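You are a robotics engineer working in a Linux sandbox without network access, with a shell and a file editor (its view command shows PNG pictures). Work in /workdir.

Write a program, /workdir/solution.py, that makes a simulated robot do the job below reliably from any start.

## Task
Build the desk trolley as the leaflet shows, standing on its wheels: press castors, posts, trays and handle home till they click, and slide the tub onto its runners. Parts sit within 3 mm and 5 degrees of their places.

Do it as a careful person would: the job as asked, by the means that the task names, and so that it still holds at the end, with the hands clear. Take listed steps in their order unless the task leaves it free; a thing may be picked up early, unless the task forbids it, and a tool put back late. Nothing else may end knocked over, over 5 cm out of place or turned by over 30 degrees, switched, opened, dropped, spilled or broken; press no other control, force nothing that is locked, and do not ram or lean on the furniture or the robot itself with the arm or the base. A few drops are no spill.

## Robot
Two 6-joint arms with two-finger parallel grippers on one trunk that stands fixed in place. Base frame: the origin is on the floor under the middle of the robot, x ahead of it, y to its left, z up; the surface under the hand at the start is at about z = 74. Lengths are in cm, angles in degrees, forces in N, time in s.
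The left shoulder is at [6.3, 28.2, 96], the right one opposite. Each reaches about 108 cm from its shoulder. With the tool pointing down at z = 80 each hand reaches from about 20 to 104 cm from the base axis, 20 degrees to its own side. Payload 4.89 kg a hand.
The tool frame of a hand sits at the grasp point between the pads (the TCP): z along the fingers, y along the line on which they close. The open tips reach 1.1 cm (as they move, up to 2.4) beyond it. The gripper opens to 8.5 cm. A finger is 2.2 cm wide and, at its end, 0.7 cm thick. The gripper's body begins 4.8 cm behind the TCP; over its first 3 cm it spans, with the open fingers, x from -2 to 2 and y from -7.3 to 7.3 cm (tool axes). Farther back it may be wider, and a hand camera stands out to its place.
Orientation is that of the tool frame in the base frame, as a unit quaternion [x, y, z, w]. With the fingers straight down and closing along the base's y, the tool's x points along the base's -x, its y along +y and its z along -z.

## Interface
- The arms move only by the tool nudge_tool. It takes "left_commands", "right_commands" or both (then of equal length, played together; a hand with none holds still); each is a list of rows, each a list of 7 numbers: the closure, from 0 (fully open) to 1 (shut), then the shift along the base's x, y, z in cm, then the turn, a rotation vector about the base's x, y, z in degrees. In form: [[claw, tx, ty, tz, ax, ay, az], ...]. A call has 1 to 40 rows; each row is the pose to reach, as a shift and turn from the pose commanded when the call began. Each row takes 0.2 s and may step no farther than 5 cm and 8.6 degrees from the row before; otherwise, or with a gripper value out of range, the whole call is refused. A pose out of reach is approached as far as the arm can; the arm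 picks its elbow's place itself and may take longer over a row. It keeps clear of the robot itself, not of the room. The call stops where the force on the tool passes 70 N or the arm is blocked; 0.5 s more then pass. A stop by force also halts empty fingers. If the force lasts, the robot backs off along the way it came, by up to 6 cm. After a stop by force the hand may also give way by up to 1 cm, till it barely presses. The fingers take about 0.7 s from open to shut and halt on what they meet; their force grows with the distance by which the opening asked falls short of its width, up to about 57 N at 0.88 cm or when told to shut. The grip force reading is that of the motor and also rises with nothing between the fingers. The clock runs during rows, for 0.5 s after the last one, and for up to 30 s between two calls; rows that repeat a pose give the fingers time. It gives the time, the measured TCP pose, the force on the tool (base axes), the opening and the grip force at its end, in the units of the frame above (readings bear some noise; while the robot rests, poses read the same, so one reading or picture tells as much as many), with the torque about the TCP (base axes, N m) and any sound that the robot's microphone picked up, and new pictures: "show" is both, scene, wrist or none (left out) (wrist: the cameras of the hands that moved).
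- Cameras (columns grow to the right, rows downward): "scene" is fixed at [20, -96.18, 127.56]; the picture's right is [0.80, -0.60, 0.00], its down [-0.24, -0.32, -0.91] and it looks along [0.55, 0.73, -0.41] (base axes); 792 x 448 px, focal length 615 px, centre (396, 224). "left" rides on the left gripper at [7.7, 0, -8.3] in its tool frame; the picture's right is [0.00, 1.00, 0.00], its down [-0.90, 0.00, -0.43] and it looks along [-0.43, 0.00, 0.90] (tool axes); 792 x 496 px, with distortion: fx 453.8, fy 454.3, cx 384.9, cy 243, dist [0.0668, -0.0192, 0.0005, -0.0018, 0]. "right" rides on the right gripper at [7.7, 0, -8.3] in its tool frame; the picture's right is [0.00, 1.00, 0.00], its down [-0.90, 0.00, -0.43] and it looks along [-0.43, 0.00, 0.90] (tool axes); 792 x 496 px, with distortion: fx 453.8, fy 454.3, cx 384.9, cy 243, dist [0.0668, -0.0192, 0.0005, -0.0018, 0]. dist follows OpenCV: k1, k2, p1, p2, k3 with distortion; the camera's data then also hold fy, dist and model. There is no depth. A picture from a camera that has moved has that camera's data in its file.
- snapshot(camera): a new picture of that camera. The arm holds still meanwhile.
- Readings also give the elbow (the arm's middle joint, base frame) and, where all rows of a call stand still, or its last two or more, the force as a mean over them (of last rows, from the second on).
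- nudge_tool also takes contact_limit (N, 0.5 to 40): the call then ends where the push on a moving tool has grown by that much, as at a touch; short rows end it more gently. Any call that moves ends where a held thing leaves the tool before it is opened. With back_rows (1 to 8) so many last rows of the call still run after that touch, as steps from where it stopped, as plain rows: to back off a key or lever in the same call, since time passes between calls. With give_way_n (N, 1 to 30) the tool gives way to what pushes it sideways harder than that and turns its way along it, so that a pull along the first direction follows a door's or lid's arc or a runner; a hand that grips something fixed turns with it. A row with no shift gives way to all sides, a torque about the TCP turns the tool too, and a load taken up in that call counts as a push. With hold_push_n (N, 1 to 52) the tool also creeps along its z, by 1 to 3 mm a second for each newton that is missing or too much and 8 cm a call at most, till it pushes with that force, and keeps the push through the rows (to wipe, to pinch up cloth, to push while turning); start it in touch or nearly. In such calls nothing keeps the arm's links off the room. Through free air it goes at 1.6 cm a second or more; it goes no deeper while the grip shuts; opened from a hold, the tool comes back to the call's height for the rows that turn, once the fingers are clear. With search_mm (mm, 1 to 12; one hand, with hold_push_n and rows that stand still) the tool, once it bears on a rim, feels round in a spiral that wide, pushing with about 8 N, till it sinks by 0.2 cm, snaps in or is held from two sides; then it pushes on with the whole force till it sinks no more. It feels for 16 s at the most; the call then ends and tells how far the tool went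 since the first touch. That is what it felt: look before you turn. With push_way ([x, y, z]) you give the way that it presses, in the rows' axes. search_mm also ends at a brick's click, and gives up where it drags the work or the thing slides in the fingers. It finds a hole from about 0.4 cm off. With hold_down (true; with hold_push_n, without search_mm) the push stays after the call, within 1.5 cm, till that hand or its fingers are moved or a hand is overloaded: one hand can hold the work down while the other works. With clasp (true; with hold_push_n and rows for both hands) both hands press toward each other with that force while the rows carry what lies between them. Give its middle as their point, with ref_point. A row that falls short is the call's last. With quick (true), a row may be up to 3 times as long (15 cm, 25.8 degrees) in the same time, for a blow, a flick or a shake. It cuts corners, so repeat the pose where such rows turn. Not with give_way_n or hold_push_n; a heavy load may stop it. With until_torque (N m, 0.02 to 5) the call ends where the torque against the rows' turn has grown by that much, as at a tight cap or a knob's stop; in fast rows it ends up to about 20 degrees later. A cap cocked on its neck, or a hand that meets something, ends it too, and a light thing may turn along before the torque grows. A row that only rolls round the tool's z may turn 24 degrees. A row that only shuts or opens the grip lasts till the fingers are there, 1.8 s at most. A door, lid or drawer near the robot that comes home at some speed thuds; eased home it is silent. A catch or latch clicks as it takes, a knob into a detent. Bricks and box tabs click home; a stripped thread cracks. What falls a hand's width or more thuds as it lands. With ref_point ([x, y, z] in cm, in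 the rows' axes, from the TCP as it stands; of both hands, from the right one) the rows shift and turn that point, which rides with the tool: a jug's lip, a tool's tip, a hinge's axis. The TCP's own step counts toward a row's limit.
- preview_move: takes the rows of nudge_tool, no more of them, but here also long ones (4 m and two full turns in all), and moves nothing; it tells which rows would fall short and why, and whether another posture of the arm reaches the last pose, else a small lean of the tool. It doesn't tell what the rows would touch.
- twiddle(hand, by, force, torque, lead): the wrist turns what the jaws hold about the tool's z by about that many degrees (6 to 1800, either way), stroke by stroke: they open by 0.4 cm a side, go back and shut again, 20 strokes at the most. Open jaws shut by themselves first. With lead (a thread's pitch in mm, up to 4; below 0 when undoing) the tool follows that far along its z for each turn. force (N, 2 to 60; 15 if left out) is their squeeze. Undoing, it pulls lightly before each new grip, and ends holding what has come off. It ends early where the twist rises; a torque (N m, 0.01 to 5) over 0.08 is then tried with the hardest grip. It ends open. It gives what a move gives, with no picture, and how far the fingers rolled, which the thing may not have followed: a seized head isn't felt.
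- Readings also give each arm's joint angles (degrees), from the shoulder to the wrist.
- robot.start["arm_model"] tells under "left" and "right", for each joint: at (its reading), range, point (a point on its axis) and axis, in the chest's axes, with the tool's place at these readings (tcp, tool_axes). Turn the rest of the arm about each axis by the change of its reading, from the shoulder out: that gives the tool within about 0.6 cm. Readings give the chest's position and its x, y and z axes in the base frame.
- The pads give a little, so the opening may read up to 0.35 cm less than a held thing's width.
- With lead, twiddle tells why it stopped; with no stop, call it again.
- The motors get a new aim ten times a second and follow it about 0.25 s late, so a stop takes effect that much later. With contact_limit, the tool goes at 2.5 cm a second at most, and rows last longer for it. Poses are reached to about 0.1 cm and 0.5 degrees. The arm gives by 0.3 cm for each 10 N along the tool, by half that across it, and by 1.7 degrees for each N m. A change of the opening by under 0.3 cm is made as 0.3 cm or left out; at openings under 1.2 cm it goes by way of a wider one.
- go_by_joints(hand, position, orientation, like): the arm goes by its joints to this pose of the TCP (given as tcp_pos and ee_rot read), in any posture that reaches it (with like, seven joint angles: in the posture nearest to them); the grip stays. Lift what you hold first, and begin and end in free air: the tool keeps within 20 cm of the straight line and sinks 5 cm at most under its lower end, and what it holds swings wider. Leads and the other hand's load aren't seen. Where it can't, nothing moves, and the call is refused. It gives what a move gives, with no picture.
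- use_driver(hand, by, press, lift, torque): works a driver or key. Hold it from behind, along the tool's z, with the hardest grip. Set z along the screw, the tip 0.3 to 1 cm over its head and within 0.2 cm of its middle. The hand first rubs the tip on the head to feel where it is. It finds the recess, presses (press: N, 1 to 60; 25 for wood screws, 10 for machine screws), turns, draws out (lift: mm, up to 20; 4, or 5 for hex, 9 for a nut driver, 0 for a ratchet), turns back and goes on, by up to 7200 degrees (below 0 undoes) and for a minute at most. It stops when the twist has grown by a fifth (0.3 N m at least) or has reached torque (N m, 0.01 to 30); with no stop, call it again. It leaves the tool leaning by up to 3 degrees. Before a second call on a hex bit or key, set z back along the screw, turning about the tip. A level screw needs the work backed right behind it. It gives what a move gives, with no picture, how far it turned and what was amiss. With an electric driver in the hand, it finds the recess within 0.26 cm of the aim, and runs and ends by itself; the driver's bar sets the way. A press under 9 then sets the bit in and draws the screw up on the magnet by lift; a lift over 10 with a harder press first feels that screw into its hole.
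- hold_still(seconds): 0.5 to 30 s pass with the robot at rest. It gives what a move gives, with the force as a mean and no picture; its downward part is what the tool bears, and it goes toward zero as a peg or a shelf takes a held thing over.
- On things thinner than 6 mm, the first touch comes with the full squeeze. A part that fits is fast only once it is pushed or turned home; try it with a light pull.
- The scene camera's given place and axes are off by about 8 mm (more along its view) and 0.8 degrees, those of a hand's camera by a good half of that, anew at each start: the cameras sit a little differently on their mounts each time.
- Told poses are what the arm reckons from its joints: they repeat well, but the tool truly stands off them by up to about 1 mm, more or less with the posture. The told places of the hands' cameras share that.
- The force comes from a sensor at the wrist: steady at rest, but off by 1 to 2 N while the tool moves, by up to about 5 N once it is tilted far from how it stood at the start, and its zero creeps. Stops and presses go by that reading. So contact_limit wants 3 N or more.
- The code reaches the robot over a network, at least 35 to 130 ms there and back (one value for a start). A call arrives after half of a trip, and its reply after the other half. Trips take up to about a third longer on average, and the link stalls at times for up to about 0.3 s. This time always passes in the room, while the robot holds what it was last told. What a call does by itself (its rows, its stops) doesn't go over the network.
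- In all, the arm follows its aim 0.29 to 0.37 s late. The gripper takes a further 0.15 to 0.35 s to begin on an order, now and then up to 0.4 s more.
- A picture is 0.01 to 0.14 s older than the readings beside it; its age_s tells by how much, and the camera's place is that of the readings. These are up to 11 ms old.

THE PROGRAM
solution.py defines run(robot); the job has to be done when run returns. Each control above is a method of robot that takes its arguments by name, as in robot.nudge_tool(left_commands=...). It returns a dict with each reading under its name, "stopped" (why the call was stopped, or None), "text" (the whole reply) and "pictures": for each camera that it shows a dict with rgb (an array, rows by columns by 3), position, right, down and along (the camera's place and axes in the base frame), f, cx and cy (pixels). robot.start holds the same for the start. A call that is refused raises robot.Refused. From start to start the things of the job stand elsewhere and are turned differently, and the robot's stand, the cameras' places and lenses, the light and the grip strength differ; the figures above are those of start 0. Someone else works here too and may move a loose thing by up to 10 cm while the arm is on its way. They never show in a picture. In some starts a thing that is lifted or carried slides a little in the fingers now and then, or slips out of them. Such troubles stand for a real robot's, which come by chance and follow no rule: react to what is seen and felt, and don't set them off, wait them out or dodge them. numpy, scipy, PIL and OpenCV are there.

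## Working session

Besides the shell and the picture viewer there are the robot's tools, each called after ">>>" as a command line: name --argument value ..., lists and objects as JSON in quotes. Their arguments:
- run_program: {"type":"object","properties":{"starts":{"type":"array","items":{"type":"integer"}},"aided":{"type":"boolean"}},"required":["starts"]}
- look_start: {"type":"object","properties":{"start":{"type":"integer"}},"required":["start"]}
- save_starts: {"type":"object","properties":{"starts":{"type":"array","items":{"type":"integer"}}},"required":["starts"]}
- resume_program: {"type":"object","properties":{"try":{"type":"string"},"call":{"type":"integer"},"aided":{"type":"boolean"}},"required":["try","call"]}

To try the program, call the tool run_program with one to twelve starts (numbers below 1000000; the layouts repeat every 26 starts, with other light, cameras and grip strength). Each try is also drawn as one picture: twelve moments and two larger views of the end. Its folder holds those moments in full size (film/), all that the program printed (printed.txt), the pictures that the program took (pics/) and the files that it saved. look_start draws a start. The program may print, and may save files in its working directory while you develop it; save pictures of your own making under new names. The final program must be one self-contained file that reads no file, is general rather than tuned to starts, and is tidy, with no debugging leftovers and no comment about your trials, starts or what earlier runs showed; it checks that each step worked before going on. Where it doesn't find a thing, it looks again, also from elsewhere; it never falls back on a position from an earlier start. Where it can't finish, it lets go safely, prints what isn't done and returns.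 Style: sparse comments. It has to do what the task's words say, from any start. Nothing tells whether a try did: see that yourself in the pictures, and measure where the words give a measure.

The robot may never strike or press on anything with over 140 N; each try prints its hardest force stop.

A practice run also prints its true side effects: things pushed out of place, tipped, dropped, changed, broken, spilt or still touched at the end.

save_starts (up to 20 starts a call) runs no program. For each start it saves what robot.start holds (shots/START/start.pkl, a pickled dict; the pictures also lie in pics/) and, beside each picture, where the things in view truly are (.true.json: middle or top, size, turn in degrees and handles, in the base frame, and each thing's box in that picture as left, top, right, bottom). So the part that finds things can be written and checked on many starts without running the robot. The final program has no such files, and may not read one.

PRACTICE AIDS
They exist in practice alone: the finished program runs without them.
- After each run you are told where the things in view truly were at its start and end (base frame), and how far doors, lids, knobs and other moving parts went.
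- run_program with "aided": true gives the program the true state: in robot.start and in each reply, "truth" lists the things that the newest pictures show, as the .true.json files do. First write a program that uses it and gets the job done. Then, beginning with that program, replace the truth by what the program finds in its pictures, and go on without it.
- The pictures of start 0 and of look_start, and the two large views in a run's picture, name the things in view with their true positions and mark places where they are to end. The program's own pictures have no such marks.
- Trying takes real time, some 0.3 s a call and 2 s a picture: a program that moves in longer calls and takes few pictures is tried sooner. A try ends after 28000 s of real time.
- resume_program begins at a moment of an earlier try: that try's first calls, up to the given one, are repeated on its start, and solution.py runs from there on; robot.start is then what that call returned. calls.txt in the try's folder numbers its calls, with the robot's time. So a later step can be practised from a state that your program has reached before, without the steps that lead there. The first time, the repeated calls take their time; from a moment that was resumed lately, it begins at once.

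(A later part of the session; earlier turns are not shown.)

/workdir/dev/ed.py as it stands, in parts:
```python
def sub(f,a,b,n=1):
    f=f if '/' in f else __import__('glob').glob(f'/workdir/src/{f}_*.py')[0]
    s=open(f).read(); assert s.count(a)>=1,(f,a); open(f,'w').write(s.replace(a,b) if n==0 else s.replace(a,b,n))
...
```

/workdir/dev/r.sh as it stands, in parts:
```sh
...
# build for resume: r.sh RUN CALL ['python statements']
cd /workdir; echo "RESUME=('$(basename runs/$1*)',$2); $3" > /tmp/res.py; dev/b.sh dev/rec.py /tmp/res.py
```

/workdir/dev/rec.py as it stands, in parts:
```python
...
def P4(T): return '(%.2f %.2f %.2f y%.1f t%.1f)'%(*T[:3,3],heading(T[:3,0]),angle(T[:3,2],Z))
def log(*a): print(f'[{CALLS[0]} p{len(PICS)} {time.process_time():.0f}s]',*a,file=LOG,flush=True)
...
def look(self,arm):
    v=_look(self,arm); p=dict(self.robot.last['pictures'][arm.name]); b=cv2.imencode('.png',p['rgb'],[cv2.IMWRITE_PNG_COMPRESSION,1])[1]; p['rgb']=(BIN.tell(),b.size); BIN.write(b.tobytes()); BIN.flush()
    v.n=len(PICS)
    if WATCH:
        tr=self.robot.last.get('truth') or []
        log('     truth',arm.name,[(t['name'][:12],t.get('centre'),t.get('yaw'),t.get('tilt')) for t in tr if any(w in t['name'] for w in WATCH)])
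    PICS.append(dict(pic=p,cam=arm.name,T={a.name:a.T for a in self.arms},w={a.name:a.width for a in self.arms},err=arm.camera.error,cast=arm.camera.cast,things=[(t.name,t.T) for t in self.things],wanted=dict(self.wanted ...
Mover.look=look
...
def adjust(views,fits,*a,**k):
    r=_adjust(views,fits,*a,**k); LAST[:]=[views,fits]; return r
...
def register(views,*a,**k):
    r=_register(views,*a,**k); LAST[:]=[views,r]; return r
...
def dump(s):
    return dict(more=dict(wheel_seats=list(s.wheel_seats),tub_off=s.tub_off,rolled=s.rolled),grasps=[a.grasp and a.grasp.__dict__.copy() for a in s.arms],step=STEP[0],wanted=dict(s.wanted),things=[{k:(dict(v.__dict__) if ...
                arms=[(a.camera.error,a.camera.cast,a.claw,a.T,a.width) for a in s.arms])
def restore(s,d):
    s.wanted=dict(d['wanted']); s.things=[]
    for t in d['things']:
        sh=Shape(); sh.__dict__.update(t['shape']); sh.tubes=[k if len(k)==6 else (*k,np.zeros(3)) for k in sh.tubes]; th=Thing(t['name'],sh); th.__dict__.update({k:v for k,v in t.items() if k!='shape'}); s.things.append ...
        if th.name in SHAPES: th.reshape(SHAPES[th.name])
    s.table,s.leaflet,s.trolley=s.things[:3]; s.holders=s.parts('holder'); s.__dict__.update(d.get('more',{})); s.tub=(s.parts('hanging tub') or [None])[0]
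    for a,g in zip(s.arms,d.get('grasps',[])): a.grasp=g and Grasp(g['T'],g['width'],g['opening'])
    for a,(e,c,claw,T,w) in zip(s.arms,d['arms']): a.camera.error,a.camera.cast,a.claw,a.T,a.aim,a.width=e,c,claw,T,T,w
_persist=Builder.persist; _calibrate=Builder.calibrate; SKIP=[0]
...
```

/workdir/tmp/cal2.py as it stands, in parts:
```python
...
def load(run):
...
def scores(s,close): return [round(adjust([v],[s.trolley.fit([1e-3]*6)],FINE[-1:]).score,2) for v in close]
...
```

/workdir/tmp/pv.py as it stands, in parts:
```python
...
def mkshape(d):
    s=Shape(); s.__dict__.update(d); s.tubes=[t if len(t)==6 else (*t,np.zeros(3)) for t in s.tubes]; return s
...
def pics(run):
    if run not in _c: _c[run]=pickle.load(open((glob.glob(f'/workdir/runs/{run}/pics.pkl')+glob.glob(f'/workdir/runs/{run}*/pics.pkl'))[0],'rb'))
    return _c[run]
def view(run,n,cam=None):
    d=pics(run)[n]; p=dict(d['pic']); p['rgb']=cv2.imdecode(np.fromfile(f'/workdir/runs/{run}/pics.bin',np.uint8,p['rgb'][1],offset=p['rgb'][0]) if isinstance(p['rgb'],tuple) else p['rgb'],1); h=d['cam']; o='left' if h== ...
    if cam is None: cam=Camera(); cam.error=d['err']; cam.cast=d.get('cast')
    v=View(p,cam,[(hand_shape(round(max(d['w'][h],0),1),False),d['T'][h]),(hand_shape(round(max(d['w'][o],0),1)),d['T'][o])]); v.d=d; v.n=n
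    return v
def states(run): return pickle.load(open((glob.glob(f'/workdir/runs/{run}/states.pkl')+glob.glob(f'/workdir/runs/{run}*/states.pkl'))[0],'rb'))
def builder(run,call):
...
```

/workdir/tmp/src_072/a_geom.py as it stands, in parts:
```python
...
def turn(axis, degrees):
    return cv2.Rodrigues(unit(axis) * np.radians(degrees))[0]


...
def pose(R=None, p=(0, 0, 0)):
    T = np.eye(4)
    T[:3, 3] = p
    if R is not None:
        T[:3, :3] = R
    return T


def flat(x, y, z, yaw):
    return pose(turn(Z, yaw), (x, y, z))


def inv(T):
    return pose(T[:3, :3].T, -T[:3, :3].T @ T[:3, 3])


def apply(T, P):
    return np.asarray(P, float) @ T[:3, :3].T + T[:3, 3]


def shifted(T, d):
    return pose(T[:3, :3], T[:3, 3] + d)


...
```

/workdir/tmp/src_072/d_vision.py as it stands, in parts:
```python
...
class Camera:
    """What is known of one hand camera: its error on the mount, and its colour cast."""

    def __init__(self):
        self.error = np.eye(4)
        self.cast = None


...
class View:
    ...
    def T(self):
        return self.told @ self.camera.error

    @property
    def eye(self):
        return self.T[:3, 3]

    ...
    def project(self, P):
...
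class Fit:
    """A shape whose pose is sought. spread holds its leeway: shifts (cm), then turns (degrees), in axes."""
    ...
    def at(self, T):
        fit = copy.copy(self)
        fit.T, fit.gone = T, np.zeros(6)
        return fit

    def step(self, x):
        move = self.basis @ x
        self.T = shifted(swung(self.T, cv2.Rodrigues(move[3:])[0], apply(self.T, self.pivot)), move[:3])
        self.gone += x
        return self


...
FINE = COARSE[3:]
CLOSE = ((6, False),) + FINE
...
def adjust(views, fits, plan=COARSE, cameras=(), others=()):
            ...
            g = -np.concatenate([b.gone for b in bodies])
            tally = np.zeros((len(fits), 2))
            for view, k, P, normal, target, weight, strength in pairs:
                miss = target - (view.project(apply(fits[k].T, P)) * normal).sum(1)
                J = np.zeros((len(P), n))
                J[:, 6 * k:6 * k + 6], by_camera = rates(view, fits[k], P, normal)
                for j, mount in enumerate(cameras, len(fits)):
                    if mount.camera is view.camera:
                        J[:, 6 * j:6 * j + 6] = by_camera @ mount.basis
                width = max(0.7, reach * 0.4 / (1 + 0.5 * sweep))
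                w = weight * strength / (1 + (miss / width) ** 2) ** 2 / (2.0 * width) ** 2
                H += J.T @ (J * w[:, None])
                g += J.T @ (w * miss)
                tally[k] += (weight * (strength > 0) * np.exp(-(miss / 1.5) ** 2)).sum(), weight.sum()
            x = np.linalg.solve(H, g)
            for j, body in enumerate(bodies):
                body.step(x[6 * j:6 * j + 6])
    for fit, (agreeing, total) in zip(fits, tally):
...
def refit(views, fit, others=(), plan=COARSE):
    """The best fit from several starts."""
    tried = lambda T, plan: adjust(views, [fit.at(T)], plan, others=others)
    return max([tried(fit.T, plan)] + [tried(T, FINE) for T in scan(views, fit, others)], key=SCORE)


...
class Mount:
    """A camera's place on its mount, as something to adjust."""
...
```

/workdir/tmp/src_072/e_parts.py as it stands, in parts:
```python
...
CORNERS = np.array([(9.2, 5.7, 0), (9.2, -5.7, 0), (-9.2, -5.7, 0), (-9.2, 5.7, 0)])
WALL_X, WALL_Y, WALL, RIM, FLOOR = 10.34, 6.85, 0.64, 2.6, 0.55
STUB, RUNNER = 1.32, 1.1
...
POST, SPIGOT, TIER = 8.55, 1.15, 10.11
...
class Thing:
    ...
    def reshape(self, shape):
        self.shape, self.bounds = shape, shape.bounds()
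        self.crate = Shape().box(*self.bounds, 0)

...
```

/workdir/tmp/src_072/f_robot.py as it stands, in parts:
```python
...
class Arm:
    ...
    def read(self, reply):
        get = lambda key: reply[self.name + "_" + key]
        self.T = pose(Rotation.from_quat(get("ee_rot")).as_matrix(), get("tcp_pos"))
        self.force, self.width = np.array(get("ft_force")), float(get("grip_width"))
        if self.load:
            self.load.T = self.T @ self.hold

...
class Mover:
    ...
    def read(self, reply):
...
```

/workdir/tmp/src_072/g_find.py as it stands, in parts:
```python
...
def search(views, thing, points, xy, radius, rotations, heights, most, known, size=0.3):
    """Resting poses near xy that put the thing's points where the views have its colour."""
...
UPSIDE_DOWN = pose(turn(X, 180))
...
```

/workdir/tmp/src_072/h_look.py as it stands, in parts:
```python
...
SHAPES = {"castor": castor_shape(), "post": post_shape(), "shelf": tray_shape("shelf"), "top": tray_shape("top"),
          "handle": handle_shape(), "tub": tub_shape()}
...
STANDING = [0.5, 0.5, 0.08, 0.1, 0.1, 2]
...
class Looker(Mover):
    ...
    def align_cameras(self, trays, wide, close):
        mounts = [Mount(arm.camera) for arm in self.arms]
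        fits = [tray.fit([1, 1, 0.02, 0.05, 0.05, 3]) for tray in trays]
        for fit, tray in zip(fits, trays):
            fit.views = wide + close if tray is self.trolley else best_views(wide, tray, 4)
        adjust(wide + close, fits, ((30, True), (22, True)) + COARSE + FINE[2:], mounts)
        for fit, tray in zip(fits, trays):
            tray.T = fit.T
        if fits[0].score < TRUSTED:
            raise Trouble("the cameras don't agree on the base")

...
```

```bash
cd /workdir/tmp; cat > cal3.py <<'E'
from cal2 import *
from scipy.optimize import least_squares
s,trays,wide,close,old=load(sys.argv[1])
T0=flat(81.45,-6.63,76.6,90)@UPSIDE_DOWN
P=np.vstack([CORNERS,CORNERS-STUB*Z,CORNERS+RIM*Z])
for cam in (s.left.camera,s.right.camera):
    meas=[]
    for v in wide+close:
        if v.camera is not cam: continue
        f=refit([v],Fit(s.trolley.shape,T0,[0.7,0.7,0.7,1,1,1]))
        if f.evidence>100:
            meas.append((v,v.project(apply(f.T,P)))); print(v.n,P4(f.T),round(f.score,2),v.d['pic'].get('age_s'),np.round(v.d['T'][v.d['cam']][:3,3],1),np.round(np.linalg.inv(v.d['T'][v.d['cam']])@v.told,3)[:3,3])
    def res(x):
        cam.error=pose(cv2.Rodrigues(np.radians(x[3:6]))[0],x[:3]); T=shifted(T0,(x[6],x[7],0))@flat(0,0,0,x[8])
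        return np.concatenate([(v.project(apply(T,P))-uv).ravel() for v,uv in meas]+[x])
    r=least_squares(res,np.zeros(9)); print(r.x.round(2)); e=res(r.x)[:-9].reshape(len(meas),-1,2)
    for (v,_),k in zip(meas,e): print('  ',v.n,k.mean(0).round(1),k.std(0).round(1))
    cam.error=np.eye(4)
E
OMP_NUM_THREADS=1 python3 cal3.py 072_start367; sed -n 1,70p ../runs/072_start367/calls.txt | cut -c1-100 | tr '\n' ';'
```

```text
6 (81.78 -6.40 77.28 y89.1 t179.1) 0.9 0.12 [ 67.   -3.1 107.8] [ 7.677  0.019 -8.262]
7 (81.51 -6.33 77.07 y89.2 t179.0) 0.9 0.119 [ 71.9  13.7 107.8] [ 7.66   0.02  -8.287]
11 (81.59 -5.97 76.98 y89.5 t178.7) 0.85 0.111 [ 80.6   0.2 106.4] [ 7.652  0.055 -8.259]
12 (81.61 -6.12 77.06 y89.4 t178.9) 0.86 0.111 [78.6 -3.9 95.6] [ 7.7    0.025 -8.24 ]
13 (81.37 -6.06 76.98 y89.4 t179.0) 0.8 0.121 [78.8  0.9 93.6] [ 7.638 -0.003 -8.28 ]
14 (81.25 -6.26 76.98 y89.8 t178.7) 0.78 0.119 [73.9 -7.  91.1] [ 7.672  0.034 -8.264]
15 (81.42 -6.06 76.94 y89.6 t178.8) 0.77 0.118 [77.6 -3.4 88.4] [ 7.686  0.027 -8.277]
16 (81.68 -6.02 76.99 y89.7 t178.8) 0.82 0.107 [79.3  1.6 91.2] [ 7.693  0.022 -8.271]
17 (81.54 -6.45 77.12 y89.0 t179.2) 0.79 0.128 [74.2 -6.4 93.6] [ 7.7   -0.014 -8.253]
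18 (81.55 -6.14 77.05 y89.4 t178.9) 0.82 0.114 [79.9 -5.  90.9] [ 7.676  0.053 -8.261]
[ 0.03  0.2   0.5   0.65 -0.37 -1.02  0.14  0.27 -0.11]
   6 [-0.1  0.2] [0.1 0.1]
   7 [ 0.1 -0. ] [0.2 0.1]
   11 [-0.1  0.2] [0.1 0.2]
   12 [-0.1 -0. ] [0.1 0.1]
   13 [ 0.1 -0.6] [0.1 0.2]
   14 [0.5 0.6] [0.3 0.3]
   15 [-0.2  0.3] [0.3 0.2]
   16 [-0.3  0.2] [0.1 0.1]
   17 [ 0.1 -0.5] [0.2 0.3]
   18 [-0.1 -0.5] [0.1 0.2]
0 (81.56 -6.46 76.93 y90.3 t179.5) 0.91 0.111 [ 71.9  -7.6 107.7] [ 7.722  0.005 -8.353]
1 (81.43 -6.46 76.92 y90.3 t179.6) 0.89 0.12 [ 71.9 -31.8 107.8] [ 7.734 -0.005 -8.332]
5 (81.46 -6.64 76.90 y90.2 t179.4) 0.86 0.109 [ 85.6 -10.5 106.3] [ 7.688 -0.026 -8.323]
19 (81.50 -6.62 76.91 y90.3 t179.7) 0.86 0.105 [80.8 -6.4 96. ] [ 7.781 -0.018 -8.335]
20 (81.33 -6.60 76.80 y90.3 t179.8) 0.84 0.123 [74.3 -4.7 93.6] [ 7.709  0.001 -8.302]
21 (81.38 -6.69 76.82 y90.2 t179.7) 0.82 0.111 [ 78.4 -13.   91.1] [ 7.696  0.003 -8.338]
22 (81.38 -6.71 76.81 y90.5 t179.6) 0.78 0.133 [77.4 -8.  88.4] [ 7.703 -0.006 -8.353]
23 (81.39 -6.61 76.81 y90.2 t179.6) 0.78 0.122 [74.  -3.9 91.1] [ 7.682 -0.022 -8.352]
24 (81.42 -6.75 76.80 y90.2 t179.5) 0.83 0.11 [ 78.1 -12.4  93.6] [ 7.696 -0.019 -8.324]
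25 (81.47 -6.64 76.88 y90.3 t179.7) 0.81 0.106 [81.7 -5.9 91.1] [ 7.753  0.011 -8.365]
[ 0.09 -0.    0.24  0.25 -0.25  0.35 -0.01 -0.01  0.14]
   0 [-0.1 -0.2] [0.1 0.1]
   1 [ 0. -0.] [0.1 0.1]
   5 [-0.1 -0.1] [0.3 0.3]
   19 [ 0.3 -0.5] [0.3 0.1]
   20 [-0.2  0.4] [0.1 0.1]
   21 [-0.5 -0. ] [0.4 0.2]
   22 [0.2 0.1] [0.5 0.2]
   23 [0. 0.] [0.3 0.1]
   24 [0.2 0.5] [0.1 0.1]
   25 [ 0.  -0.2] [0.2 0.1]
1 2.0 s nudge_tool;2 4.1 s nudge_tool;3 4.2 s snapshot;4 6.4 s nudge_tool;5 6.5 s snapshot;6 8.6 s nudge_tool;7 8.7 s snapshot;8 10.5 s nudge_tool;9 10.6 s snapshot;10 12.8 s nudge_tool;11 12.8 s snapshot;12 15.7 s nudge_tool;13 15.8 s snapshot;14 19.2 s nudge_tool;15 22.7 s nudge_tool;16 22.8 s snapshot;17 24.6 s nudge_tool;18 24.7 s snapshot;19 26.8 s nudge_tool;20 26.9 s snapshot;21 28.7 s nudge_tool;22 28.8 s snapshot;23 31.0 s nudge_tool;24 31.0 s snapshot;25 32.8 s nudge_tool;26 32.9 s snapshot;27 36.2 s nudge_tool;28 36.2 s snapshot;29 40.0 s nudge_tool;30 40.1 s snapshot;31 42.9 s nudge_tool;32 43.0 s snapshot;33 45.4 s nudge_tool;34 45.4 s snapshot;35 47.8 s nudge_tool;36 47.9 s snapshot;37 50.7 s nudge_tool;38 50.8 s snapshot;39 54.5 s nudge_tool;40 54.6 s snapshot;41 58.6 s nudge_tool;42 61.9 s nudge_tool;43 62.0 s snapshot;44 66.7 s nudge_tool;45 66.7 s snapshot;46 69.5 s nudge_tool;47 69.6 s snapshot;48 72.0 s nudge_tool;49 72.0 s snapshot;50 74.4 s nudge_tool;51 74.5 s snapshot;52 77.3 s nudge_tool;53 77.4 s snapshot;54 81.2 s nudge_tool;55 81.2 s snapshot;56 111.2 s nudge_tool;57 111.3 s snapshot;58 116.7 s nudge_tool;59 116.8 s snapshot;60 121.6 s nudge_tool;61 121.7 s snapshot;62 126.2 s nudge_tool;63 130.5 s nudge_tool;64 130.6 s snapshot;65 132.1 s nudge_tool;66 133.2 s nudge_tool;67 134.3 s nudge_tool;68 136.8 s nudge_tool;69 138.7 s nudge_tool;70 140.1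 s nudge_tool;
```

```bash
cd /workdir/tmp; cat > cal4.py <<'E'
from cal2 import *
from scipy.optimize import least_squares
P=np.vstack([CORNERS,CORNERS-STUB*Z,CORNERS+RIM*Z])
out={}
for d in sorted(glob.glob('/workdir/runs/069_*')+glob.glob('/workdir/runs/070_*')+glob.glob('/workdir/runs/072_*'))[int(sys.argv[1])::2]:
    run=os.path.basename(d)
    try: s,trays,wide,close,old=load(run)
    except Exception as e: print(run,e); continue
    T0=builder(run,sorted(k for k in states(run) if isinstance(k,int))[0]).trolley.T
    meas=[]
    for v in wide+close:
        f=refit([v],Fit(s.trolley.shape,T0,[0.7,0.7,0.7,1,1,1]))
        if f.evidence>100: meas.append((v,v.project(apply(f.T,P))))
    xs=[]
    for cam in (s.left.camera,s.right.camera):
        def res(x):
            cam.error=pose(cv2.Rodrigues(np.radians(x[3:6]))[0],x[:3]); T=shifted(T0,x[6:9])@flat(0,0,0,x[9])
            return np.concatenate([(v.project(apply(T,P))-uv).ravel() for v,uv in meas if v.camera is cam]+[x])
        r=least_squares(res,np.zeros(10)); xs.append((r.x,np.sqrt((r.fun[:-10]**2).mean())))
    print(run[4:],'L-R',(xs[0][0][6:]-xs[1][0][6:]).round(2),'dmount L',(xs[0][0][:3]-old[0][:3,3]).round(2),'R',(xs[1][0][:3]-old[1][:3,3]).round(2),'rms %.2f %.2f'%(xs[0][1],xs[1][1]),'z',(xs[0][0][8]+T0[2,3]).round(2),(xs[1][0][8]+T0[2,3]).round(2),flush=True)
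E
sed -i '1a import os' cal4.py; (OMP_NUM_THREADS=1 python3 cal4.py 0 > c4a.txt 2>&1 & OMP_NUM_THREADS=1 python3 cal4.py 1 > c4b.txt 2>&1; wait); sort c4a.txt c4b.txt
```

```text
start338 L-R [ 0.    0.08 -0.    0.  ] dmount L [-0.   -0.01 -0.01] R [-0.05  0.01 -0.02] rms 0.25 0.43 z 76.57 76.57
start339 L-R [ 0.06 -0.14 -0.17  0.1 ] dmount L [-0.06 -0.12  0.16] R [ 0.02  0.01 -0.02] rms 0.43 0.28 z 76.51 76.68
start340 L-R [-0.12  0.03 -0.05  0.1 ] dmount L [-0.07 -0.11  0.03] R [-0.02 -0.01  0.03] rms 0.24 0.26 z 76.52 76.57
start341 L-R [-0.11  0.14 -0.13 -0.05] dmount L [ 0.   -0.06  0.07] R [-0.18 -0.   -0.03] rms 0.24 0.33 z 76.47 76.6
start342 L-R [-0.06  0.07 -0.05  0.  ] dmount L [-0.06 -0.08  0.01] R [-0.07  0.   -0.  ] rms 0.37 0.28 z 76.51 76.55
start343 L-R [ 0.06  0.09 -0.08 -0.03] dmount L [ 0.04 -0.07  0.09] R [ 0.   -0.02 -0.01] rms 0.26 0.19 z 76.47 76.55
start344 L-R [ 0.15  0.1  -0.02 -0.09] dmount L [ 0.03 -0.03  0.07] R [ 0.05 -0.15  0.  ] rms 0.23 0.22 z 76.53 76.54
start345 L-R [ 0.01  0.11 -0.1  -0.11] dmount L [ 0.05 -0.14  0.07] R [-0.01  0.    0.  ] rms 0.27 0.34 z 76.48 76.59
start346 L-R [-0.02 -0.11 -0.12  0.01] dmount L [-0.04 -0.08  0.15] R [ 0.01 -0.    0.01] rms 0.31 0.29 z 76.45 76.58
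start347 L-R [-0.03 -0.09 -0.07  0.06] dmount L [-0.04 -0.04  0.08] R [-0.01  0.    0.03] rms 0.25 0.18 z 76.48 76.55
start348 L-R [ 0.04  0.02 -0.11 -0.03] dmount L [ 0.   -0.06  0.1 ] R [ 0.05 -0.04 -0.01] rms 0.21 0.40 z 76.45 76.56
start349 L-R [ 0.09  0.06  0.02 -0.04] dmount L [ 0.04 -0.05  0.05] R [ 0.05 -0.06  0.05] rms 0.31 0.34 z 76.5 76.48
start350 L-R [-0.11  0.05 -0.25 -0.02] dmount L [-0.03 -0.26  0.14] R [-0.01 -0.01 -0.03] rms 0.27 0.27 z 76.41 76.67
start351 L-R [-0.    0.14 -0.03  0.09] dmount L [-0.02 -0.04  0.03] R [-0.06 -0.01  0.02] rms 0.35 0.28 z 76.57 76.6
start352 L-R [-0.03  0.05 -0.12  0.08] dmount L [-0.17 -0.15  0.06] R [-0.01  0.01 -0.01] rms 0.66 0.21 z 76.5 76.62
start353 L-R [ 0.04  0.04 -0.04 -0.1 ] dmount L [-0.   -0.03  0.04] R [-0.02 -0.04 -0.02] rms 0.28 0.25 z 76.55 76.6
start354 L-R [ 0.04  0.13 -0.05  0.01] dmount L [ 0.   -0.04  0.09] R [-0.11 -0.06  0.02] rms 0.34 0.26 z 76.49 76.54
start355 L-R [ 0.16 -0.06 -0.09  0.03] dmount L [ 0.04 -0.06  0.13] R [ 0.09 -0.03 -0.02] rms 0.30 0.29 z 76.48 76.57
start356 L-R [-0.03  0.04 -0.26  0.1 ] dmount L [-0.08 -0.22  0.16] R [-0.02  0.03 -0.05] rms 0.38 0.33 z 76.42 76.69
start357 L-R [-0.13 -0.08 -0.11  0.07] dmount L [-0.19 -0.09  0.03] R [-0.  0.  0.] rms 0.36 0.22 z 76.52 76.63
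start358 L-R [-0.03 -0.07 -0.03 -0.04] dmount L [-0.02  0.01  0.05] R [-0.    0.02  0.02] rms 0.35 0.36 z 76.52 76.55
start359 L-R [-0.06 -0.05 -0.08  0.09] dmount L [-0.03 -0.07  0.07] R [-0.01  0.01  0.02] rms 0.31 0.22 z 76.5 76.58
start360 L-R [-0.05  0.06 -0.09 -0.03] dmount L [-0.03 -0.12  0.06] R [-0.01 -0.02 -0.  ] rms 0.45 0.33 z 76.51 76.6
start361 L-R [ 0.04  0.08 -0.03  0.04] dmount L [-0.04 -0.02  0.05] R [-0.01 -0.02  0.01] rms 0.40 0.23 z 76.48 76.51
start362 L-R [-0.17  0.08 -0.09 -0.06] dmount L [-0.1  -0.14  0.01] R [0.02 0.02 0.01] rms 0.37 0.26 z 76.54 76.63
start363 L-R [ 0.04  0.04 -0.19  0.06] dmount L [-0.15 -0.17  0.12] R [-0.01  0.02 -0.05] rms 0.68 0.20 z 76.44 76.62
start364 L-R [-0.1   0.03 -0.02  0.04] dmount L [-0.01 -0.09  0.02] R [-0.05  0.03  0.03] rms 0.27 0.33 z 76.53 76.55
start365 L-R [-0.11  0.1  -0.05  0.07] dmount L [-0.1  -0.07  0.04] R [-0.15  0.03  0.02] rms 0.49 0.23 z 76.5 76.55
start366 L-R [-0.14 -0.08 -0.12  0.12] dmount L [-0.15 -0.16  0.08] R [-0.01 -0.03  0.02] rms 0.35 0.34 z 76.48 76.61
start367 L-R [ 0.18  0.27 -0.11 -0.24] dmount L [ 0.33 -0.14  0.1 ] R [-0.02  0.02 -0.04] rms 0.24 0.34 z 76.5 76.61
start368 L-R [-0.08 -0.03  0.    0.19] dmount L [-0.04  0.    0.02] R [-0.02 -0.01  0.04] rms 0.29 0.26 z 76.55 76.54
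start369 L-R [-0.07 -0.08 -0.1  -0.09] dmount L [-0.11 -0.09  0.09] R [-0.   -0.01  0.02] rms 0.25 0.24 z 76.48 76.58
start370 L-R [-0.04  0.11 -0.13 -0.04] dmount L [ 0.04 -0.16  0.09] R [ 0.04 -0.03  0.01] rms 0.26 0.40 z 76.45 76.58
start371 L-R [-0.03  0.05 -0.08  0.04] dmount L [-0.05 -0.05  0.05] R [-0.03  0.01 -0.01] rms 0.27 0.22 z 76.51 76.59
start372 L-R [-0.05  0.11 -0.08  0.13] dmount L [-0.05 -0.08  0.02] R [-0.09  0.04 -0.02] rms 0.32 0.19 z 76.48 76.55
start373 L-R [-0.1   0.11 -0.06  0.07] dmount L [-0.04 -0.04  0.05] R [-0.08 -0.01  0.  ] rms 0.34 0.38 z 76.52 76.58
```

```bash
cd /workdir; PYTHONPATH=dev python3 - <<'E'
from ed import *
sub('d','''    """What is known of one hand camera: its error on the mount, and its colour cast."""

    def __init__(self):
        self.error = np.eye(4)
''','''    """What is known of one hand camera: its error on the mount, how far its arm is off, and its colour cast."""

    def __init__(self):
        self.error, self.offset = np.eye(4), np.zeros(3)
''')
sub('d','''        return self.told @ self.camera.error
''','''        return shifted(self.told, self.camera.offset) @ self.camera.error
''')
sub('d','''by_camera @ mount.basis
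''','''by_camera @ mount.seen_from(view)
''')
sub('d','''    def step(self, x):
        move = self.basis @ x
        self.camera.error = self.camera.error @ pose(cv2.Rodrigues(move[3:])[0], move[:3])
        self.gone += x
''','''    def seen_from(self, view):
        return self.basis

    def step(self, x):
        move = self.basis @ x
        self.camera.error = self.camera.error @ pose(cv2.Rodrigues(move[3:])[0], move[:3])
        self.gone += x


class Offset(Mount):
    """How far a camera's arm stands off its readings, as something to adjust."""

    def __init__(self, camera):
        super().__init__(camera, (0.15, 0.15, 0.15), 0.0)

    def seen_from(self, view):
        return np.kron(np.eye(2), view.T[:3, :3].T) @ self.basis

    def step(self, x):
        self.camera.offset = self.camera.offset + self.basis[:3] @ x
        self.gone += x
''')
sub('f','''get("tcp_pos"))
''','''get("tcp_pos") + self.camera.offset)
''')
sub('h','''mounts = [Mount(arm.camera) for arm in self.arms]''','''mounts = [kind(arm.camera) for arm in self.arms for kind in (Mount, Offset)]''')
sub('dev/rec.py',"err=arm.camera.error,","err=arm.camera.error,off=arm.camera.offset,")
sub('dev/rec.py',"return dict(more=","return dict(offs=[a.camera.offset for a in s.arms],more=")
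sub('dev/rec.py',"    for a,g in zip(s.arms,d.get('grasps',[]))","    for a,o in zip(s.arms,d.get('offs',[])): a.camera.offset=o\n    for a,g in zip(s.arms,d.get('grasps',[]))")
sub('tmp/pv.py',"cam.error=d['err'];","cam.error=d['err']; cam.offset=d.get('off',np.zeros(3));")
sub('tmp/pv.py',"    for a,(e,c,claw,T,w) in zip(s.arms,d['arms'])","    for a,o in zip(s.arms,d.get('offs',[])): a.camera.offset=o\n    for a,(e,c,claw,T,w) in zip(s.arms,d['arms'])")
E
grep -n "^def shifted" -A6 src/a_geom.py
cd tmp; cat > cal5.py <<'E'
from cal2 import *
import os,re
RUNS=[os.path.basename(d) for d in sorted(glob.glob('/workdir/runs/069_*')+glob.glob('/workdir/runs/070_*')+glob.glob('/workdir/runs/072_*'))]
def calibrated(run):
    s,trays,wide,close,old=load(run); s.align_cameras(trays,wide,close); return s,close,old
def post_measures(run):
    for l in open(f'/workdir/runs/{run}/log.txt'):
        m=re.search(r'measure -> post\(.*pics \[(\d+), (\d+)\]',l)
        if m: yield int(m.group(1)),int(m.group(2))
def remeasure(run,ns,cams,spread=[0.3,0.06,0.3,2.5,4,1.5]):
    P=pics(run); V=[view(run,n,cams and cams[P[n]['cam']]) for n in ns]; d=V[0].d
    (ps,pT,_),(ts,tT,_)=d['fits'][:2]; off=V[0].camera.offset-d.get('off',0)
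    tool=shifted(d['T'][d['cam']],off)
    pT=shifted(dict(enumerate([T for n,T in d['things'] if n=='post' and np.linalg.norm(T[:3,3]-pT[:3,3])<2]))[0],off)
    fit=Fit(SHAPES['post'],pT,spread,axes=tool[:3,:3],pivot=apply(inv(pT)@tool,1.2*Z))
    fits=register(V,[fit,Fit(mkshape(ts),tT,STANDING)])
    return d['cam'],inv(tool)@fits[0].T,fits,tool
if __name__=='__main__':
    for run in RUNS[int(sys.argv[1])::2]:
        s,close,old=calibrated(run); cams={a.name:a.camera for a in s.arms}
        pickle.dump({k:c.__dict__ for k,c in cams.items()},open(f'/workdir/tmp/states/cam_{run}.pkl','wb'))
        ys=[[remeasure(run,ns,c) for ns in post_measures(run)] for c in (None,cams)]
        f=lambda y,h: np.mean([k[1][1,3] for k in y if k[0]==h] or [np.nan])
        print(run[4:],'off',s.left.camera.offset.round(2),s.right.camera.offset.round(2),'min score',min(scores(s,close)),'old %.2f %.2f new %.2f %.2f'%(f(ys[0],'left'),f(ys[0],'right'),f(ys[1],'left'),f(ys[1],'right')),flush=True)
E
(OMP_NUM_THREADS=1 python3 -W ignore cal5.py 0 > c4a.txt 2>&1 & OMP_NUM_THREADS=1 python3 -W ignore cal5.py 1 > c4b.txt 2>&1; wait); sort c4a.txt c4b.txt | cut -c1-150
```

```text
73:def shifted(T, d):
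74-    return pose(T[:3, :3], T[:3, 3] + d)
75-
76-
77-def swung(T, R, about):
78-    return pose(R @ T[:3, :3], R @ (T[:3, 3] - about) + about)
79-
start338 off [-0.   -0.04  0.04] [-0.    0.03  0.05] min score 0.71 old -0.01 -0.01 new 0.01 -0.02
start339 off [-0.03  0.07  0.08] [ 0.03 -0.07 -0.08] min score 0.75 old 0.01 0.01 new 0.01 0.03
start340 off [ 0.05 -0.01  0.09] [-0.06  0.01  0.04] min score 0.73 old nan -0.02 new nan -0.02
start341 off [ 0.05 -0.07  0.13] [-0.06  0.06 -0.01] min score 0.72 old -0.01 0.10 new -0.00 -0.07
start342 off [ 0.03 -0.02  0.1 ] [-0.03  0.04  0.04] min score 0.76 old 0.02 0.03 new 0.02 -0.03
start343 off [-0.03 -0.06  0.1 ] [0.02 0.03 0.04] min score 0.75 old -0.03 0.03 new 0.04 0.03
start344 off [-0.08 -0.05  0.07] [0.07 0.04 0.06] min score 0.76 old -0.04 0.05 new 0.00 0.03
start345 off [-0.02 -0.05  0.14] [ 0.01  0.06 -0.03] min score 0.73 old -0.06 0.00 new 0.02 0.00
start346 off [0.03 0.06 0.15] [ 0.   -0.05  0.02] min score 0.7 old nan 0.03 new nan 0.04
start347 off [0.01 0.06 0.12] [-0.01 -0.04  0.06] min score 0.73 old 0.08 -0.01 new 0.03 -0.01
start348 off [-0.02 -0.01  0.17] [0.02 0.01 0.03] min score 0.74 old 0.03 -0.03 new 0.03 -0.03
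start349 off [-0.02 -0.02  0.12] [0.07 0.02 0.11] min score 0.75 old -0.06 -0.05 new 0.01 -0.05
start350 off [ 0.05 -0.03  0.19] [-0.05  0.03 -0.08] min score 0.76 old -0.01 -0.00 new -0.01 0.01
start351 off [ 0.01 -0.07  0.04] [0.   0.07 0.01] min score 0.72 old 0.04 0.05 new 0.06 -0.01
start352 off [ 0.02 -0.02  0.13] [-0.01  0.02  0.  ] min score 0.77 old -0.02 0.05 new -0.02 0.03
start353 off [-0.01 -0.02  0.05] [0.03 0.02 0.  ] min score 0.71 old -0.05 0.01 new -0.03 0.01
start354 off [-0.03 -0.06  0.12] [0.01 0.06 0.08] min score 0.73 old -0.00 0.09 new 0.01 -0.01
start355 off [-0.08  0.04  0.11] [ 0.05 -0.02  0.04] min score 0.72 old 0.01 -0.02 new 0.03 0.06
start356 off [ 0.02 -0.03  0.19] [ 0.    0.01 -0.1 ] min score 0.69 old 0.03 -0.00 new 0.02 -0.00
start357 off [0.07 0.02 0.1 ] [-0.05 -0.07 -0.03] min score 0.74 old 0.16 -0.03 new 0.02 -0.04
start358 off [0.02 0.05 0.08] [ 0.   -0.03  0.02] min score 0.73 old 0.01 0.05 new -0.00 0.05
start359 off [0.03 0.02 0.11] [-0.02 -0.02  0.02] min score 0.75 old nan 0.05 new nan 0.04
start360 off [ 0.03 -0.03  0.11] [-0.02  0.02  0.03] min score 0.72 old 0.02 0.02 new -0.01 0.01
start361 off [-0.02 -0.04  0.1 ] [0.01 0.04 0.1 ] min score 0.74 old nan 0.00 new nan -0.02
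start362 off [ 0.07 -0.04  0.11] [-0.09  0.03 -0.01] min score 0.75 old 0.01 nan new -0.01 nan
start363 off [-0.01 -0.02  0.18] [ 0.04  0.01 -0.02] min score 0.72 old 0.01 -0.01 new 0.03 -0.01
start364 off [ 0.05 -0.01  0.08] [-0.04  0.01  0.06] min score 0.74 old 0.01 -0.04 new 0.01 -0.07
start365 off [ 0.07 -0.06  0.11] [-0.04  0.04  0.06] min score 0.75 old 0.03 -0.01 new 0.03 -0.14
start366 off [0.08 0.04 0.09] [-0.07 -0.03 -0.01] min score 0.68 old 0.12 0.02 new -0.04 0.02
start367 off [-0.08 -0.12  0.1 ] [0.09 0.14 0.02] min score 0.74 old -0.30 0.02 new 0.02 0.01
start368 off [ 0.04 -0.01  0.04] [-0.04 -0.03  0.07] min score 0.71 old 0.00 -0.01 new -0.01 -0.03
start369 off [0.04 0.04 0.12] [-0.03 -0.04  0.02] min score 0.74 old 0.04 0.00 new -0.05 -0.00
start370 off [ 0.02 -0.05  0.15] [-0.01  0.06  0.  ] min score 0.73 old -0.01 -0.01 new 0.04 -0.01
start371 off [ 0.   -0.02  0.1 ] [-0.03  0.03  0.01] min score 0.76 old 0.02 0.02 new 0.02 -0.00
start372 off [ 0.05 -0.05  0.1 ] [-0.01  0.05  0.05] min score 0.75 old nan 0.07 new nan -0.03
start373 off [ 0.06 -0.05  0.08] [-0.04  0.05  0.01] min score 0.72 old 0.03 0.04 new 0.03 -0.07
```

```bash
cd /workdir/tmp; cat > lean.py <<'E'
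from cal5 import *
def cams_of(run):
    f=f'/workdir/tmp/states/cam_{run}.pkl'
    if not os.path.exists(f): return None
    out={}
    for k,d in pickle.load(open(f,'rb')).items(): out[k]=Camera(); out[k].__dict__.update(d)
    return out
def leans(run,step):
    L=open(f'/workdir/runs/{run}/log.txt').read()
    i=L.find(f'== step {step} ')
    if i<0: return
    m=re.search(r'measure -> (shelf|top)\(.*pics \[(\d+), (\d+), (\d+)\]',L[i:]); ns=[int(m.group(k)) for k in (2,3,4)]
    cams=cams_of(run); P=pics(run); V=[view(run,n,cams and cams[P[n]['cam']]) for n in ns]
    (ps,pT,_),(ts,tT,_)=V[0].d['fits'][:2]
    tier=step//15
    call=int(re.search(r'\[(\d+) [^\n]*== step %d '%(step-4),L).group(1)); bare=builder(run,call).trolley
    bare.T=tT if not tier or True else tT
    fits=register(V,[Fit(mkshape(ps),pT,[.3,.3,.3,1,1,1]),Fit(mkshape(ts),tT,STANDING)])
    posts=[Fit(SHAPES['post'],fits[1].T@pose(None,c+(tier*TIER+RIM)*Z),[.03,.03,.05,2,2,.01]) for c in CORNERS]
    fs=[fits[0].at(fits[0].T),Fit(bare.shape,fits[1].T,STANDING)]+posts
    adjust(V,fs,((8,False),)+CLOSE+FINE,[Mount(v.camera,(.2,.2,.2),.2) for v in V[1:]])
    out=[]
    info=re.findall(r'mount_post \[ *(\S+) +(\S+).*?\] %d.*?insert -> \[.*?(\S+) *\] \[.*?(\S+) *\] tool \S+ \S+ \S+ y(\S+) t(\S+)\)'%tier,L,re.S)
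    for c,f in zip(CORNERS,posts):
        tip=apply(inv(fs[1].T)@f.T,POST*Z)-c-(tier*TIER+RIM+POST)*Z
        k=[x for x in info if abs(float(x[0])-c[0])+abs(float(x[1])-c[1])<.1][-1]
        w=fs[1].T[:3,:3]@tip; loc=turn(Z,-float(k[4]))@w
        out.append((run,step,c,tip,loc,float(k[2]),float(k[3]),f.score,float(k[5])))
    return out
if __name__=='__main__':
    runs=RUNS if len(sys.argv)<3 else [os.path.basename(d) for d in sorted(glob.glob('/workdir/runs/%s_*'%sys.argv[2]))]
    R=[]
    for run in runs[int(sys.argv[1])::2]:
        for step in (10,15):
            try: o=leans(run,step)
            except Exception as e: print(run,step,repr(e)); continue
            if o: R+=o; print(run[9:],step,' | '.join('%+.2f %+.2f %+.2f d%.2f F%4.1f'%(*x[4],x[5],x[6]) for x in o),flush=True)
    pickle.dump(R,open('lean%s.pkl'%sys.argv[1],'wb'))
E
(OMP_NUM_THREADS=1 python3 -W ignore lean.py 0 > c4a.txt 2>&1 & OMP_NUM_THREADS=1 python3 -W ignore lean.py 1 > c4b.txt 2>&1; wait); sort c4a.txt c4b.txt | cut -c1-150 | tail -26
python3 - <<'E'
import pickle,numpy as np
R=pickle.load(open('/workdir/tmp/lean0.pkl','rb'))+pickle.load(open('/workdir/tmp/lean1.pkl','rb'))
loc=np.array([x[4] for x in R]); d=np.array([x[5] for x in R]); F=np.array([x[6] for x in R]); n=np.linalg.norm(loc[:,:2],axis=1)
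print(len(R),loc.mean(0).round(3),loc.std(0).round(3),np.percentile(n,[50,90,97,99,100]).round(2))
for lo,hi in((0,.4),(.4,.6),(.6,.8),(.8,1.1)):
    k=(d>=lo)&(d<hi); print(lo,hi,k.sum(),loc[k].mean(0).round(3),loc[k].std(0).round(3),np.percentile(n[k],[50,90,100]).round(2))
for x in R:
    if np.linalg.norm(x[4][:2])>.16: print(x[0],x[1],x[2],x[4].round(2),x[5],x[6],round(x[7],2))
E
```

```text
361 10 -0.01 -0.00 -0.02 d0.78 F 8.9 | +0.00 -0.05 -0.02 d0.25 F 0.5 | -0.01 +0.06 -0.04 d0.33 F 0.8 | -0.05 -0.18 +0.01 d0.66 F 6.0
361 15 -0.04 -0.03 -0.02 d0.62 F 4.9 | -0.00 -0.03 -0.02 d0.24 F-0.5 | -0.06 -0.00 -0.03 d0.29 F-0.1 | +0.05 -0.08 +0.01 d0.58 F 5.4
362 10 -0.18 +0.14 -0.02 d0.77 F 6.8 | +0.09 -0.08 -0.02 d0.58 F 5.3 | +0.07 +0.12 -0.04 d0.27 F-0.5 | +0.07 -0.18 -0.06 d0.33 F 0.1
362 15 +0.02 +0.05 -0.00 d0.79 F 8.6 | +0.05 +0.03 +0.02 d0.55 F 6.4 | -0.00 +0.08 -0.02 d0.35 F 0.4 | -0.00 +0.03 -0.02 d0.29 F 0.8
363 10 -0.04 +0.04 -0.01 d0.64 F 7.2 | -0.01 +0.00 -0.02 d0.32 F 0.3 | -0.02 +0.01 -0.03 d0.34 F-0.2 | +0.15 +0.01 -0.03 d0.86 F 8.4
363 15 -0.08 -0.10 +0.02 d0.32 F 0.4 | +0.02 -0.04 +0.00 d0.73 F 9.2 | -0.08 -0.05 +0.02 d0.36 F 0.0 | +0.14 -0.04 +0.02 d0.86 F 8.5
364 10 -0.20 +0.11 +0.05 d0.57 F 7.3 | -0.01 +0.08 +0.00 d0.29 F-0.3 | -0.01 +0.04 -0.03 d0.39 F-0.2 | -0.06 -0.19 -0.03 d0.71 F 7.3
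364 15 -0.01 -0.17 -0.01 d0.65 F 6.6 | -0.00 -0.02 +0.00 d0.25 F 0.3 | +0.00 +0.02 -0.01 d0.33 F 0.1 | -0.02 -0.11 +0.01 d0.87 F 9.6
365 10 -0.07 -0.08 +0.00 d0.67 F 6.2 | +0.07 +0.03 +0.00 d0.30 F 0.1 | -0.10 -0.00 -0.03 d0.34 F 0.0 | +0.07 +0.04 -0.02 d0.66 F 6.4
365 15 -0.02 -0.06 -0.02 d0.30 F 0.4 | -0.07 -0.10 -0.02 d0.67 F 4.8 | -0.16 +0.04 -0.03 d0.32 F 1.2 | +0.04 -0.15 +0.01 d0.65 F 6.1
366 10 -0.00 -0.02 -0.01 d0.59 F 6.2 | +0.01 -0.07 -0.04 d0.30 F 0.5 | +0.07 +0.03 -0.04 d0.26 F 0.5 | +0.12 +0.00 -0.05 d0.77 F 8.2
366 15 -0.04 -0.00 -0.01 d0.80 F 9.7 | -0.02 +0.01 -0.01 d0.31 F-0.2 | +0.01 +0.03 +0.03 d0.38 F-0.3 | +0.09 +0.11 +0.01 d0.73 F 6.6
367 10 +0.17 +0.00 +0.05 d0.57 F 6.4 | +0.12 +0.05 +0.02 d0.30 F-0.4 | -0.15 +0.14 -0.01 d0.28 F 0.3 | -0.05 +0.15 -0.01 d0.61 F 6.5
367 15 -0.02 -0.01 -0.01 d0.34 F 0.1 | +0.32 -0.11 +0.03 d0.63 F 5.7 | +0.02 -0.02 +0.00 d0.28 F-0.2 | -0.10 -0.01 +0.00 d0.61 F 5.2
368 10 -0.04 -0.00 -0.03 d0.60 F 8.2 | -0.04 -0.02 -0.04 d0.38 F 0.1 | -0.00 +0.14 -0.07 d0.30 F 0.4 | +0.05 +0.01 -0.05 d0.59 F 5.3
368 15 +0.09 -0.03 -0.01 d0.59 F 6.1 | +0.03 -0.01 -0.02 d0.28 F 0.6 | -0.00 -0.00 -0.02 d0.30 F-0.4 | -0.00 -0.08 +0.01 d0.79 F 9.5
369 10 +0.05 +0.14 -0.05 d0.65 F 6.6 | -0.01 -0.05 -0.02 d0.31 F 0.1 | -0.10 -0.09 -0.05 d0.27 F-0.7 | -0.07 +0.02 -0.06 d0.63 F 5.7
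369 15 -0.01 -0.04 -0.02 d0.39 F 0.8 | +0.07 -0.07 -0.01 d0.58 F 6.1 | +0.12 -0.04 -0.01 d0.26 F 0.1 | +0.06 -0.06 -0.01 d0.71 F 7.4
370 10 +0.11 +0.01 +0.02 d0.62 F 5.7 | +0.00 -0.05 +0.04 d0.29 F 0.7 | -0.15 +0.08 -0.01 d0.36 F 0.0 | +0.01 +0.11 -0.01 d0.59 F 5.1
370 15 +0.04 +0.11 -0.00 d0.30 F 0.0 | -0.10 -0.10 -0.01 d0.64 F 4.6 | -0.12 +0.00 -0.01 d0.36 F 0.1 | +0.00 -0.01 +0.00 d0.59 F 4.8
371 10 +0.09 +0.23 -0.04 d0.61 F 6.6 | +0.00 -0.05 +0.03 d0.25 F 0.3 | -0.09 +0.12 -0.02 d0.28 F 0.3 | +0.05 +0.03 -0.03 d0.63 F 7.1
371 15 +0.06 -0.06 +0.00 d0.54 F 5.1 | -0.04 -0.14 -0.00 d0.30 F-0.1 | +0.05 +0.01 -0.00 d0.29 F-0.4 | -0.12 +0.13 +0.01 d0.81 F 8.1
372 10 -0.03 +0.09 +0.02 d0.61 F 7.4 | +0.01 +0.00 +0.00 d0.32 F 0.8 | +0.01 +0.05 -0.01 d0.30 F-0.4 | +0.02 +0.03 +0.01 d0.61 F 6.2
372 15 -0.01 +0.00 +0.00 d0.63 F 5.8 | +0.04 -0.01 +0.00 d0.39 F 0.3 | +0.02 -0.00 -0.01 d0.26 F 0.0 | +0.15 -0.00 +0.02 d0.61 F 6.2
373 10 -0.06 +0.06 -0.06 d0.64 F 6.0 | +0.05 +0.01 -0.03 d0.37 F 0.6 | -0.12 +0.01 -0.05 d0.25 F-0.2 | -0.10 -0.02 -0.04 d0.64 F 6.8
373 15 +0.10 +0.01 -0.01 d0.67 F 7.6 | -0.01 -0.05 -0.02 d0.29 F-0.3 | +0.06 -0.03 -0.02 d0.29 F-0.1 | -0.08 -0.14 +0.02 d0.71 F 7.0
284 [ 0.002  0.001 -0.011] [0.084 0.078 0.024] [0.09 0.17 0.24 0.28 0.36]
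0 0.4 142 [-0.013  0.004 -0.013] [0.074 0.074 0.024] [0.07 0.17 0.36]
0.4 0.6 26 [ 0.037 -0.005 -0.008] [0.092 0.069 0.026] [0.1  0.17 0.28]
0.6 0.8 93 [ 0.013 -0.001 -0.01 ] [0.087 0.087 0.024] [0.1  0.18 0.34]
0.8 1.1 23 [ 0.018 -0.005 -0.008] [0.092 0.071 0.02 ] [0.09 0.17 0.26]
069_start338 10 [9.2 5.7 0. ] [ 0.15 -0.1   0.03] 0.6 6.7 0.63
069_start338 10 [ 9.2 -5.7  0. ] [ 0.11 -0.14  0.08] 0.38 0.7 0.67
069_start338 10 [-9.2  5.7  0. ] [ 0.07  0.24 -0.02] 0.63 6.0 0.76
069_start342 10 [-9.2 -5.7  0. ] [ 0.18  0.1  -0.04] 0.26 0.2 0.76
069_start344 10 [-9.2 -5.7  0. ] [-0.14  0.09 -0.03] 0.22 0.4 0.8
069_start344 10 [-9.2  5.7  0. ] [ 0.15  0.1  -0.01] 0.78 9.3 0.73
069_start344 15 [-9.2  5.7  0. ] [-0.01 -0.19  0.02] 0.61 5.3 0.71
069_start346 10 [-9.2 -5.7  0. ] [-0.09  0.27 -0.07] 0.29 -0.3 0.81
069_start348 10 [-9.2  5.7  0. ] [-0.16  0.09 -0.02] 0.81 9.1 0.79
070_start350 15 [9.2 5.7 0. ] [ 0.19  0.09 -0.04] 0.27 0.6 0.82
070_start354 10 [9.2 5.7 0. ] [ 0.23  0.16 -0.03] 0.57 7.6 0.8
070_start354 10 [-9.2 -5.7  0. ] [-0.01 -0.17 -0.04] 0.31 -0.2 0.81
070_start358 15 [-9.2  5.7  0. ] [-0.17 -0.02 -0.01] 0.65 8.3 0.74
070_start360 10 [9.2 5.7 0. ] [-0.07  0.23 -0.02] 0.6 6.0 0.8
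070_start360 10 [ 9.2 -5.7  0. ] [-0.21  0.14  0.04] 0.27 0.5 0.74
072_start362 10 [9.2 5.7 0. ] [-0.18  0.14 -0.02] 0.77 6.8 0.75
072_start362 10 [-9.2  5.7  0. ] [ 0.07 -0.18 -0.06] 0.33 0.1 0.82
072_start364 10 [9.2 5.7 0. ] [-0.2   0.11  0.05] 0.57 7.3 0.67
072_start364 10 [-9.2  5.7  0. ] [-0.06 -0.19 -0.03] 0.71 7.3 0.84
072_start364 15 [9.2 5.7 0. ] [-0.01 -0.17 -0.01] 0.65 6.6 0.74
072_start370 10 [-9.2 -5.7  0. ] [-0.15  0.08 -0.01] 0.36 0.0 0.84
069_start339 15 [ 9.2 -5.7  0. ] [ 0.25 -0.08  0.01] 0.83 7.7 0.79
069_start341 10 [9.2 5.7 0. ] [ 0.13  0.1  -0.05] 0.62 6.6 0.82
069_start345 15 [ 9.2 -5.7  0. ] [-0.19 -0.31 -0.03] 0.3 0.0 0.77
069_start345 15 [-9.2  5.7  0. ] [ 0.16  0.01 -0.02] 0.58 5.1 0.69
069_start347 10 [-9.2 -5.7  0. ] [-0.16  0.07 -0.05] 0.3 0.3 0.81
069_start347 15 [9.2 5.7 0. ] [ 0.18 -0.08 -0.03] 0.78 9.1 0.77
069_start349 10 [-9.2  5.7  0. ] [ 0.12  0.14 -0.01] 0.61 6.2 0.81
070_start351 10 [-9.2 -5.7  0. ] [-0.21 -0.09 -0.03] 0.22 -0.3 0.8
070_start355 10 [9.2 5.7 0. ] [-0.04  0.21 -0.06] 0.22 0.2 0.81
070_start355 10 [-9.2 -5.7  0. ] [ 0.24  0.09 -0.05] 0.26 0.3 0.79
070_start361 10 [-9.2  5.7  0. ] [-0.05 -0.18  0.01] 0.66 6.0 0.72
072_start365 15 [-9.2 -5.7  0. ] [-0.16  0.04 -0.03] 0.32 1.2 0.7
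072_start367 10 [9.2 5.7 0. ] [0.17 0.   0.05] 0.57 6.4 0.73
072_start367 10 [-9.2 -5.7  0. ] [-0.15  0.14 -0.01] 0.28 0.3 0.84
072_start367 15 [ 9.2 -5.7  0. ] [ 0.32 -0.11  0.03] 0.63 5.7 0.8
072_start371 10 [9.2 5.7 0. ] [ 0.09  0.23 -0.04] 0.61 6.6 0.81
072_start371 15 [-9.2  5.7  0. ] [-0.12  0.13  0.01] 0.81 8.1 0.72
```

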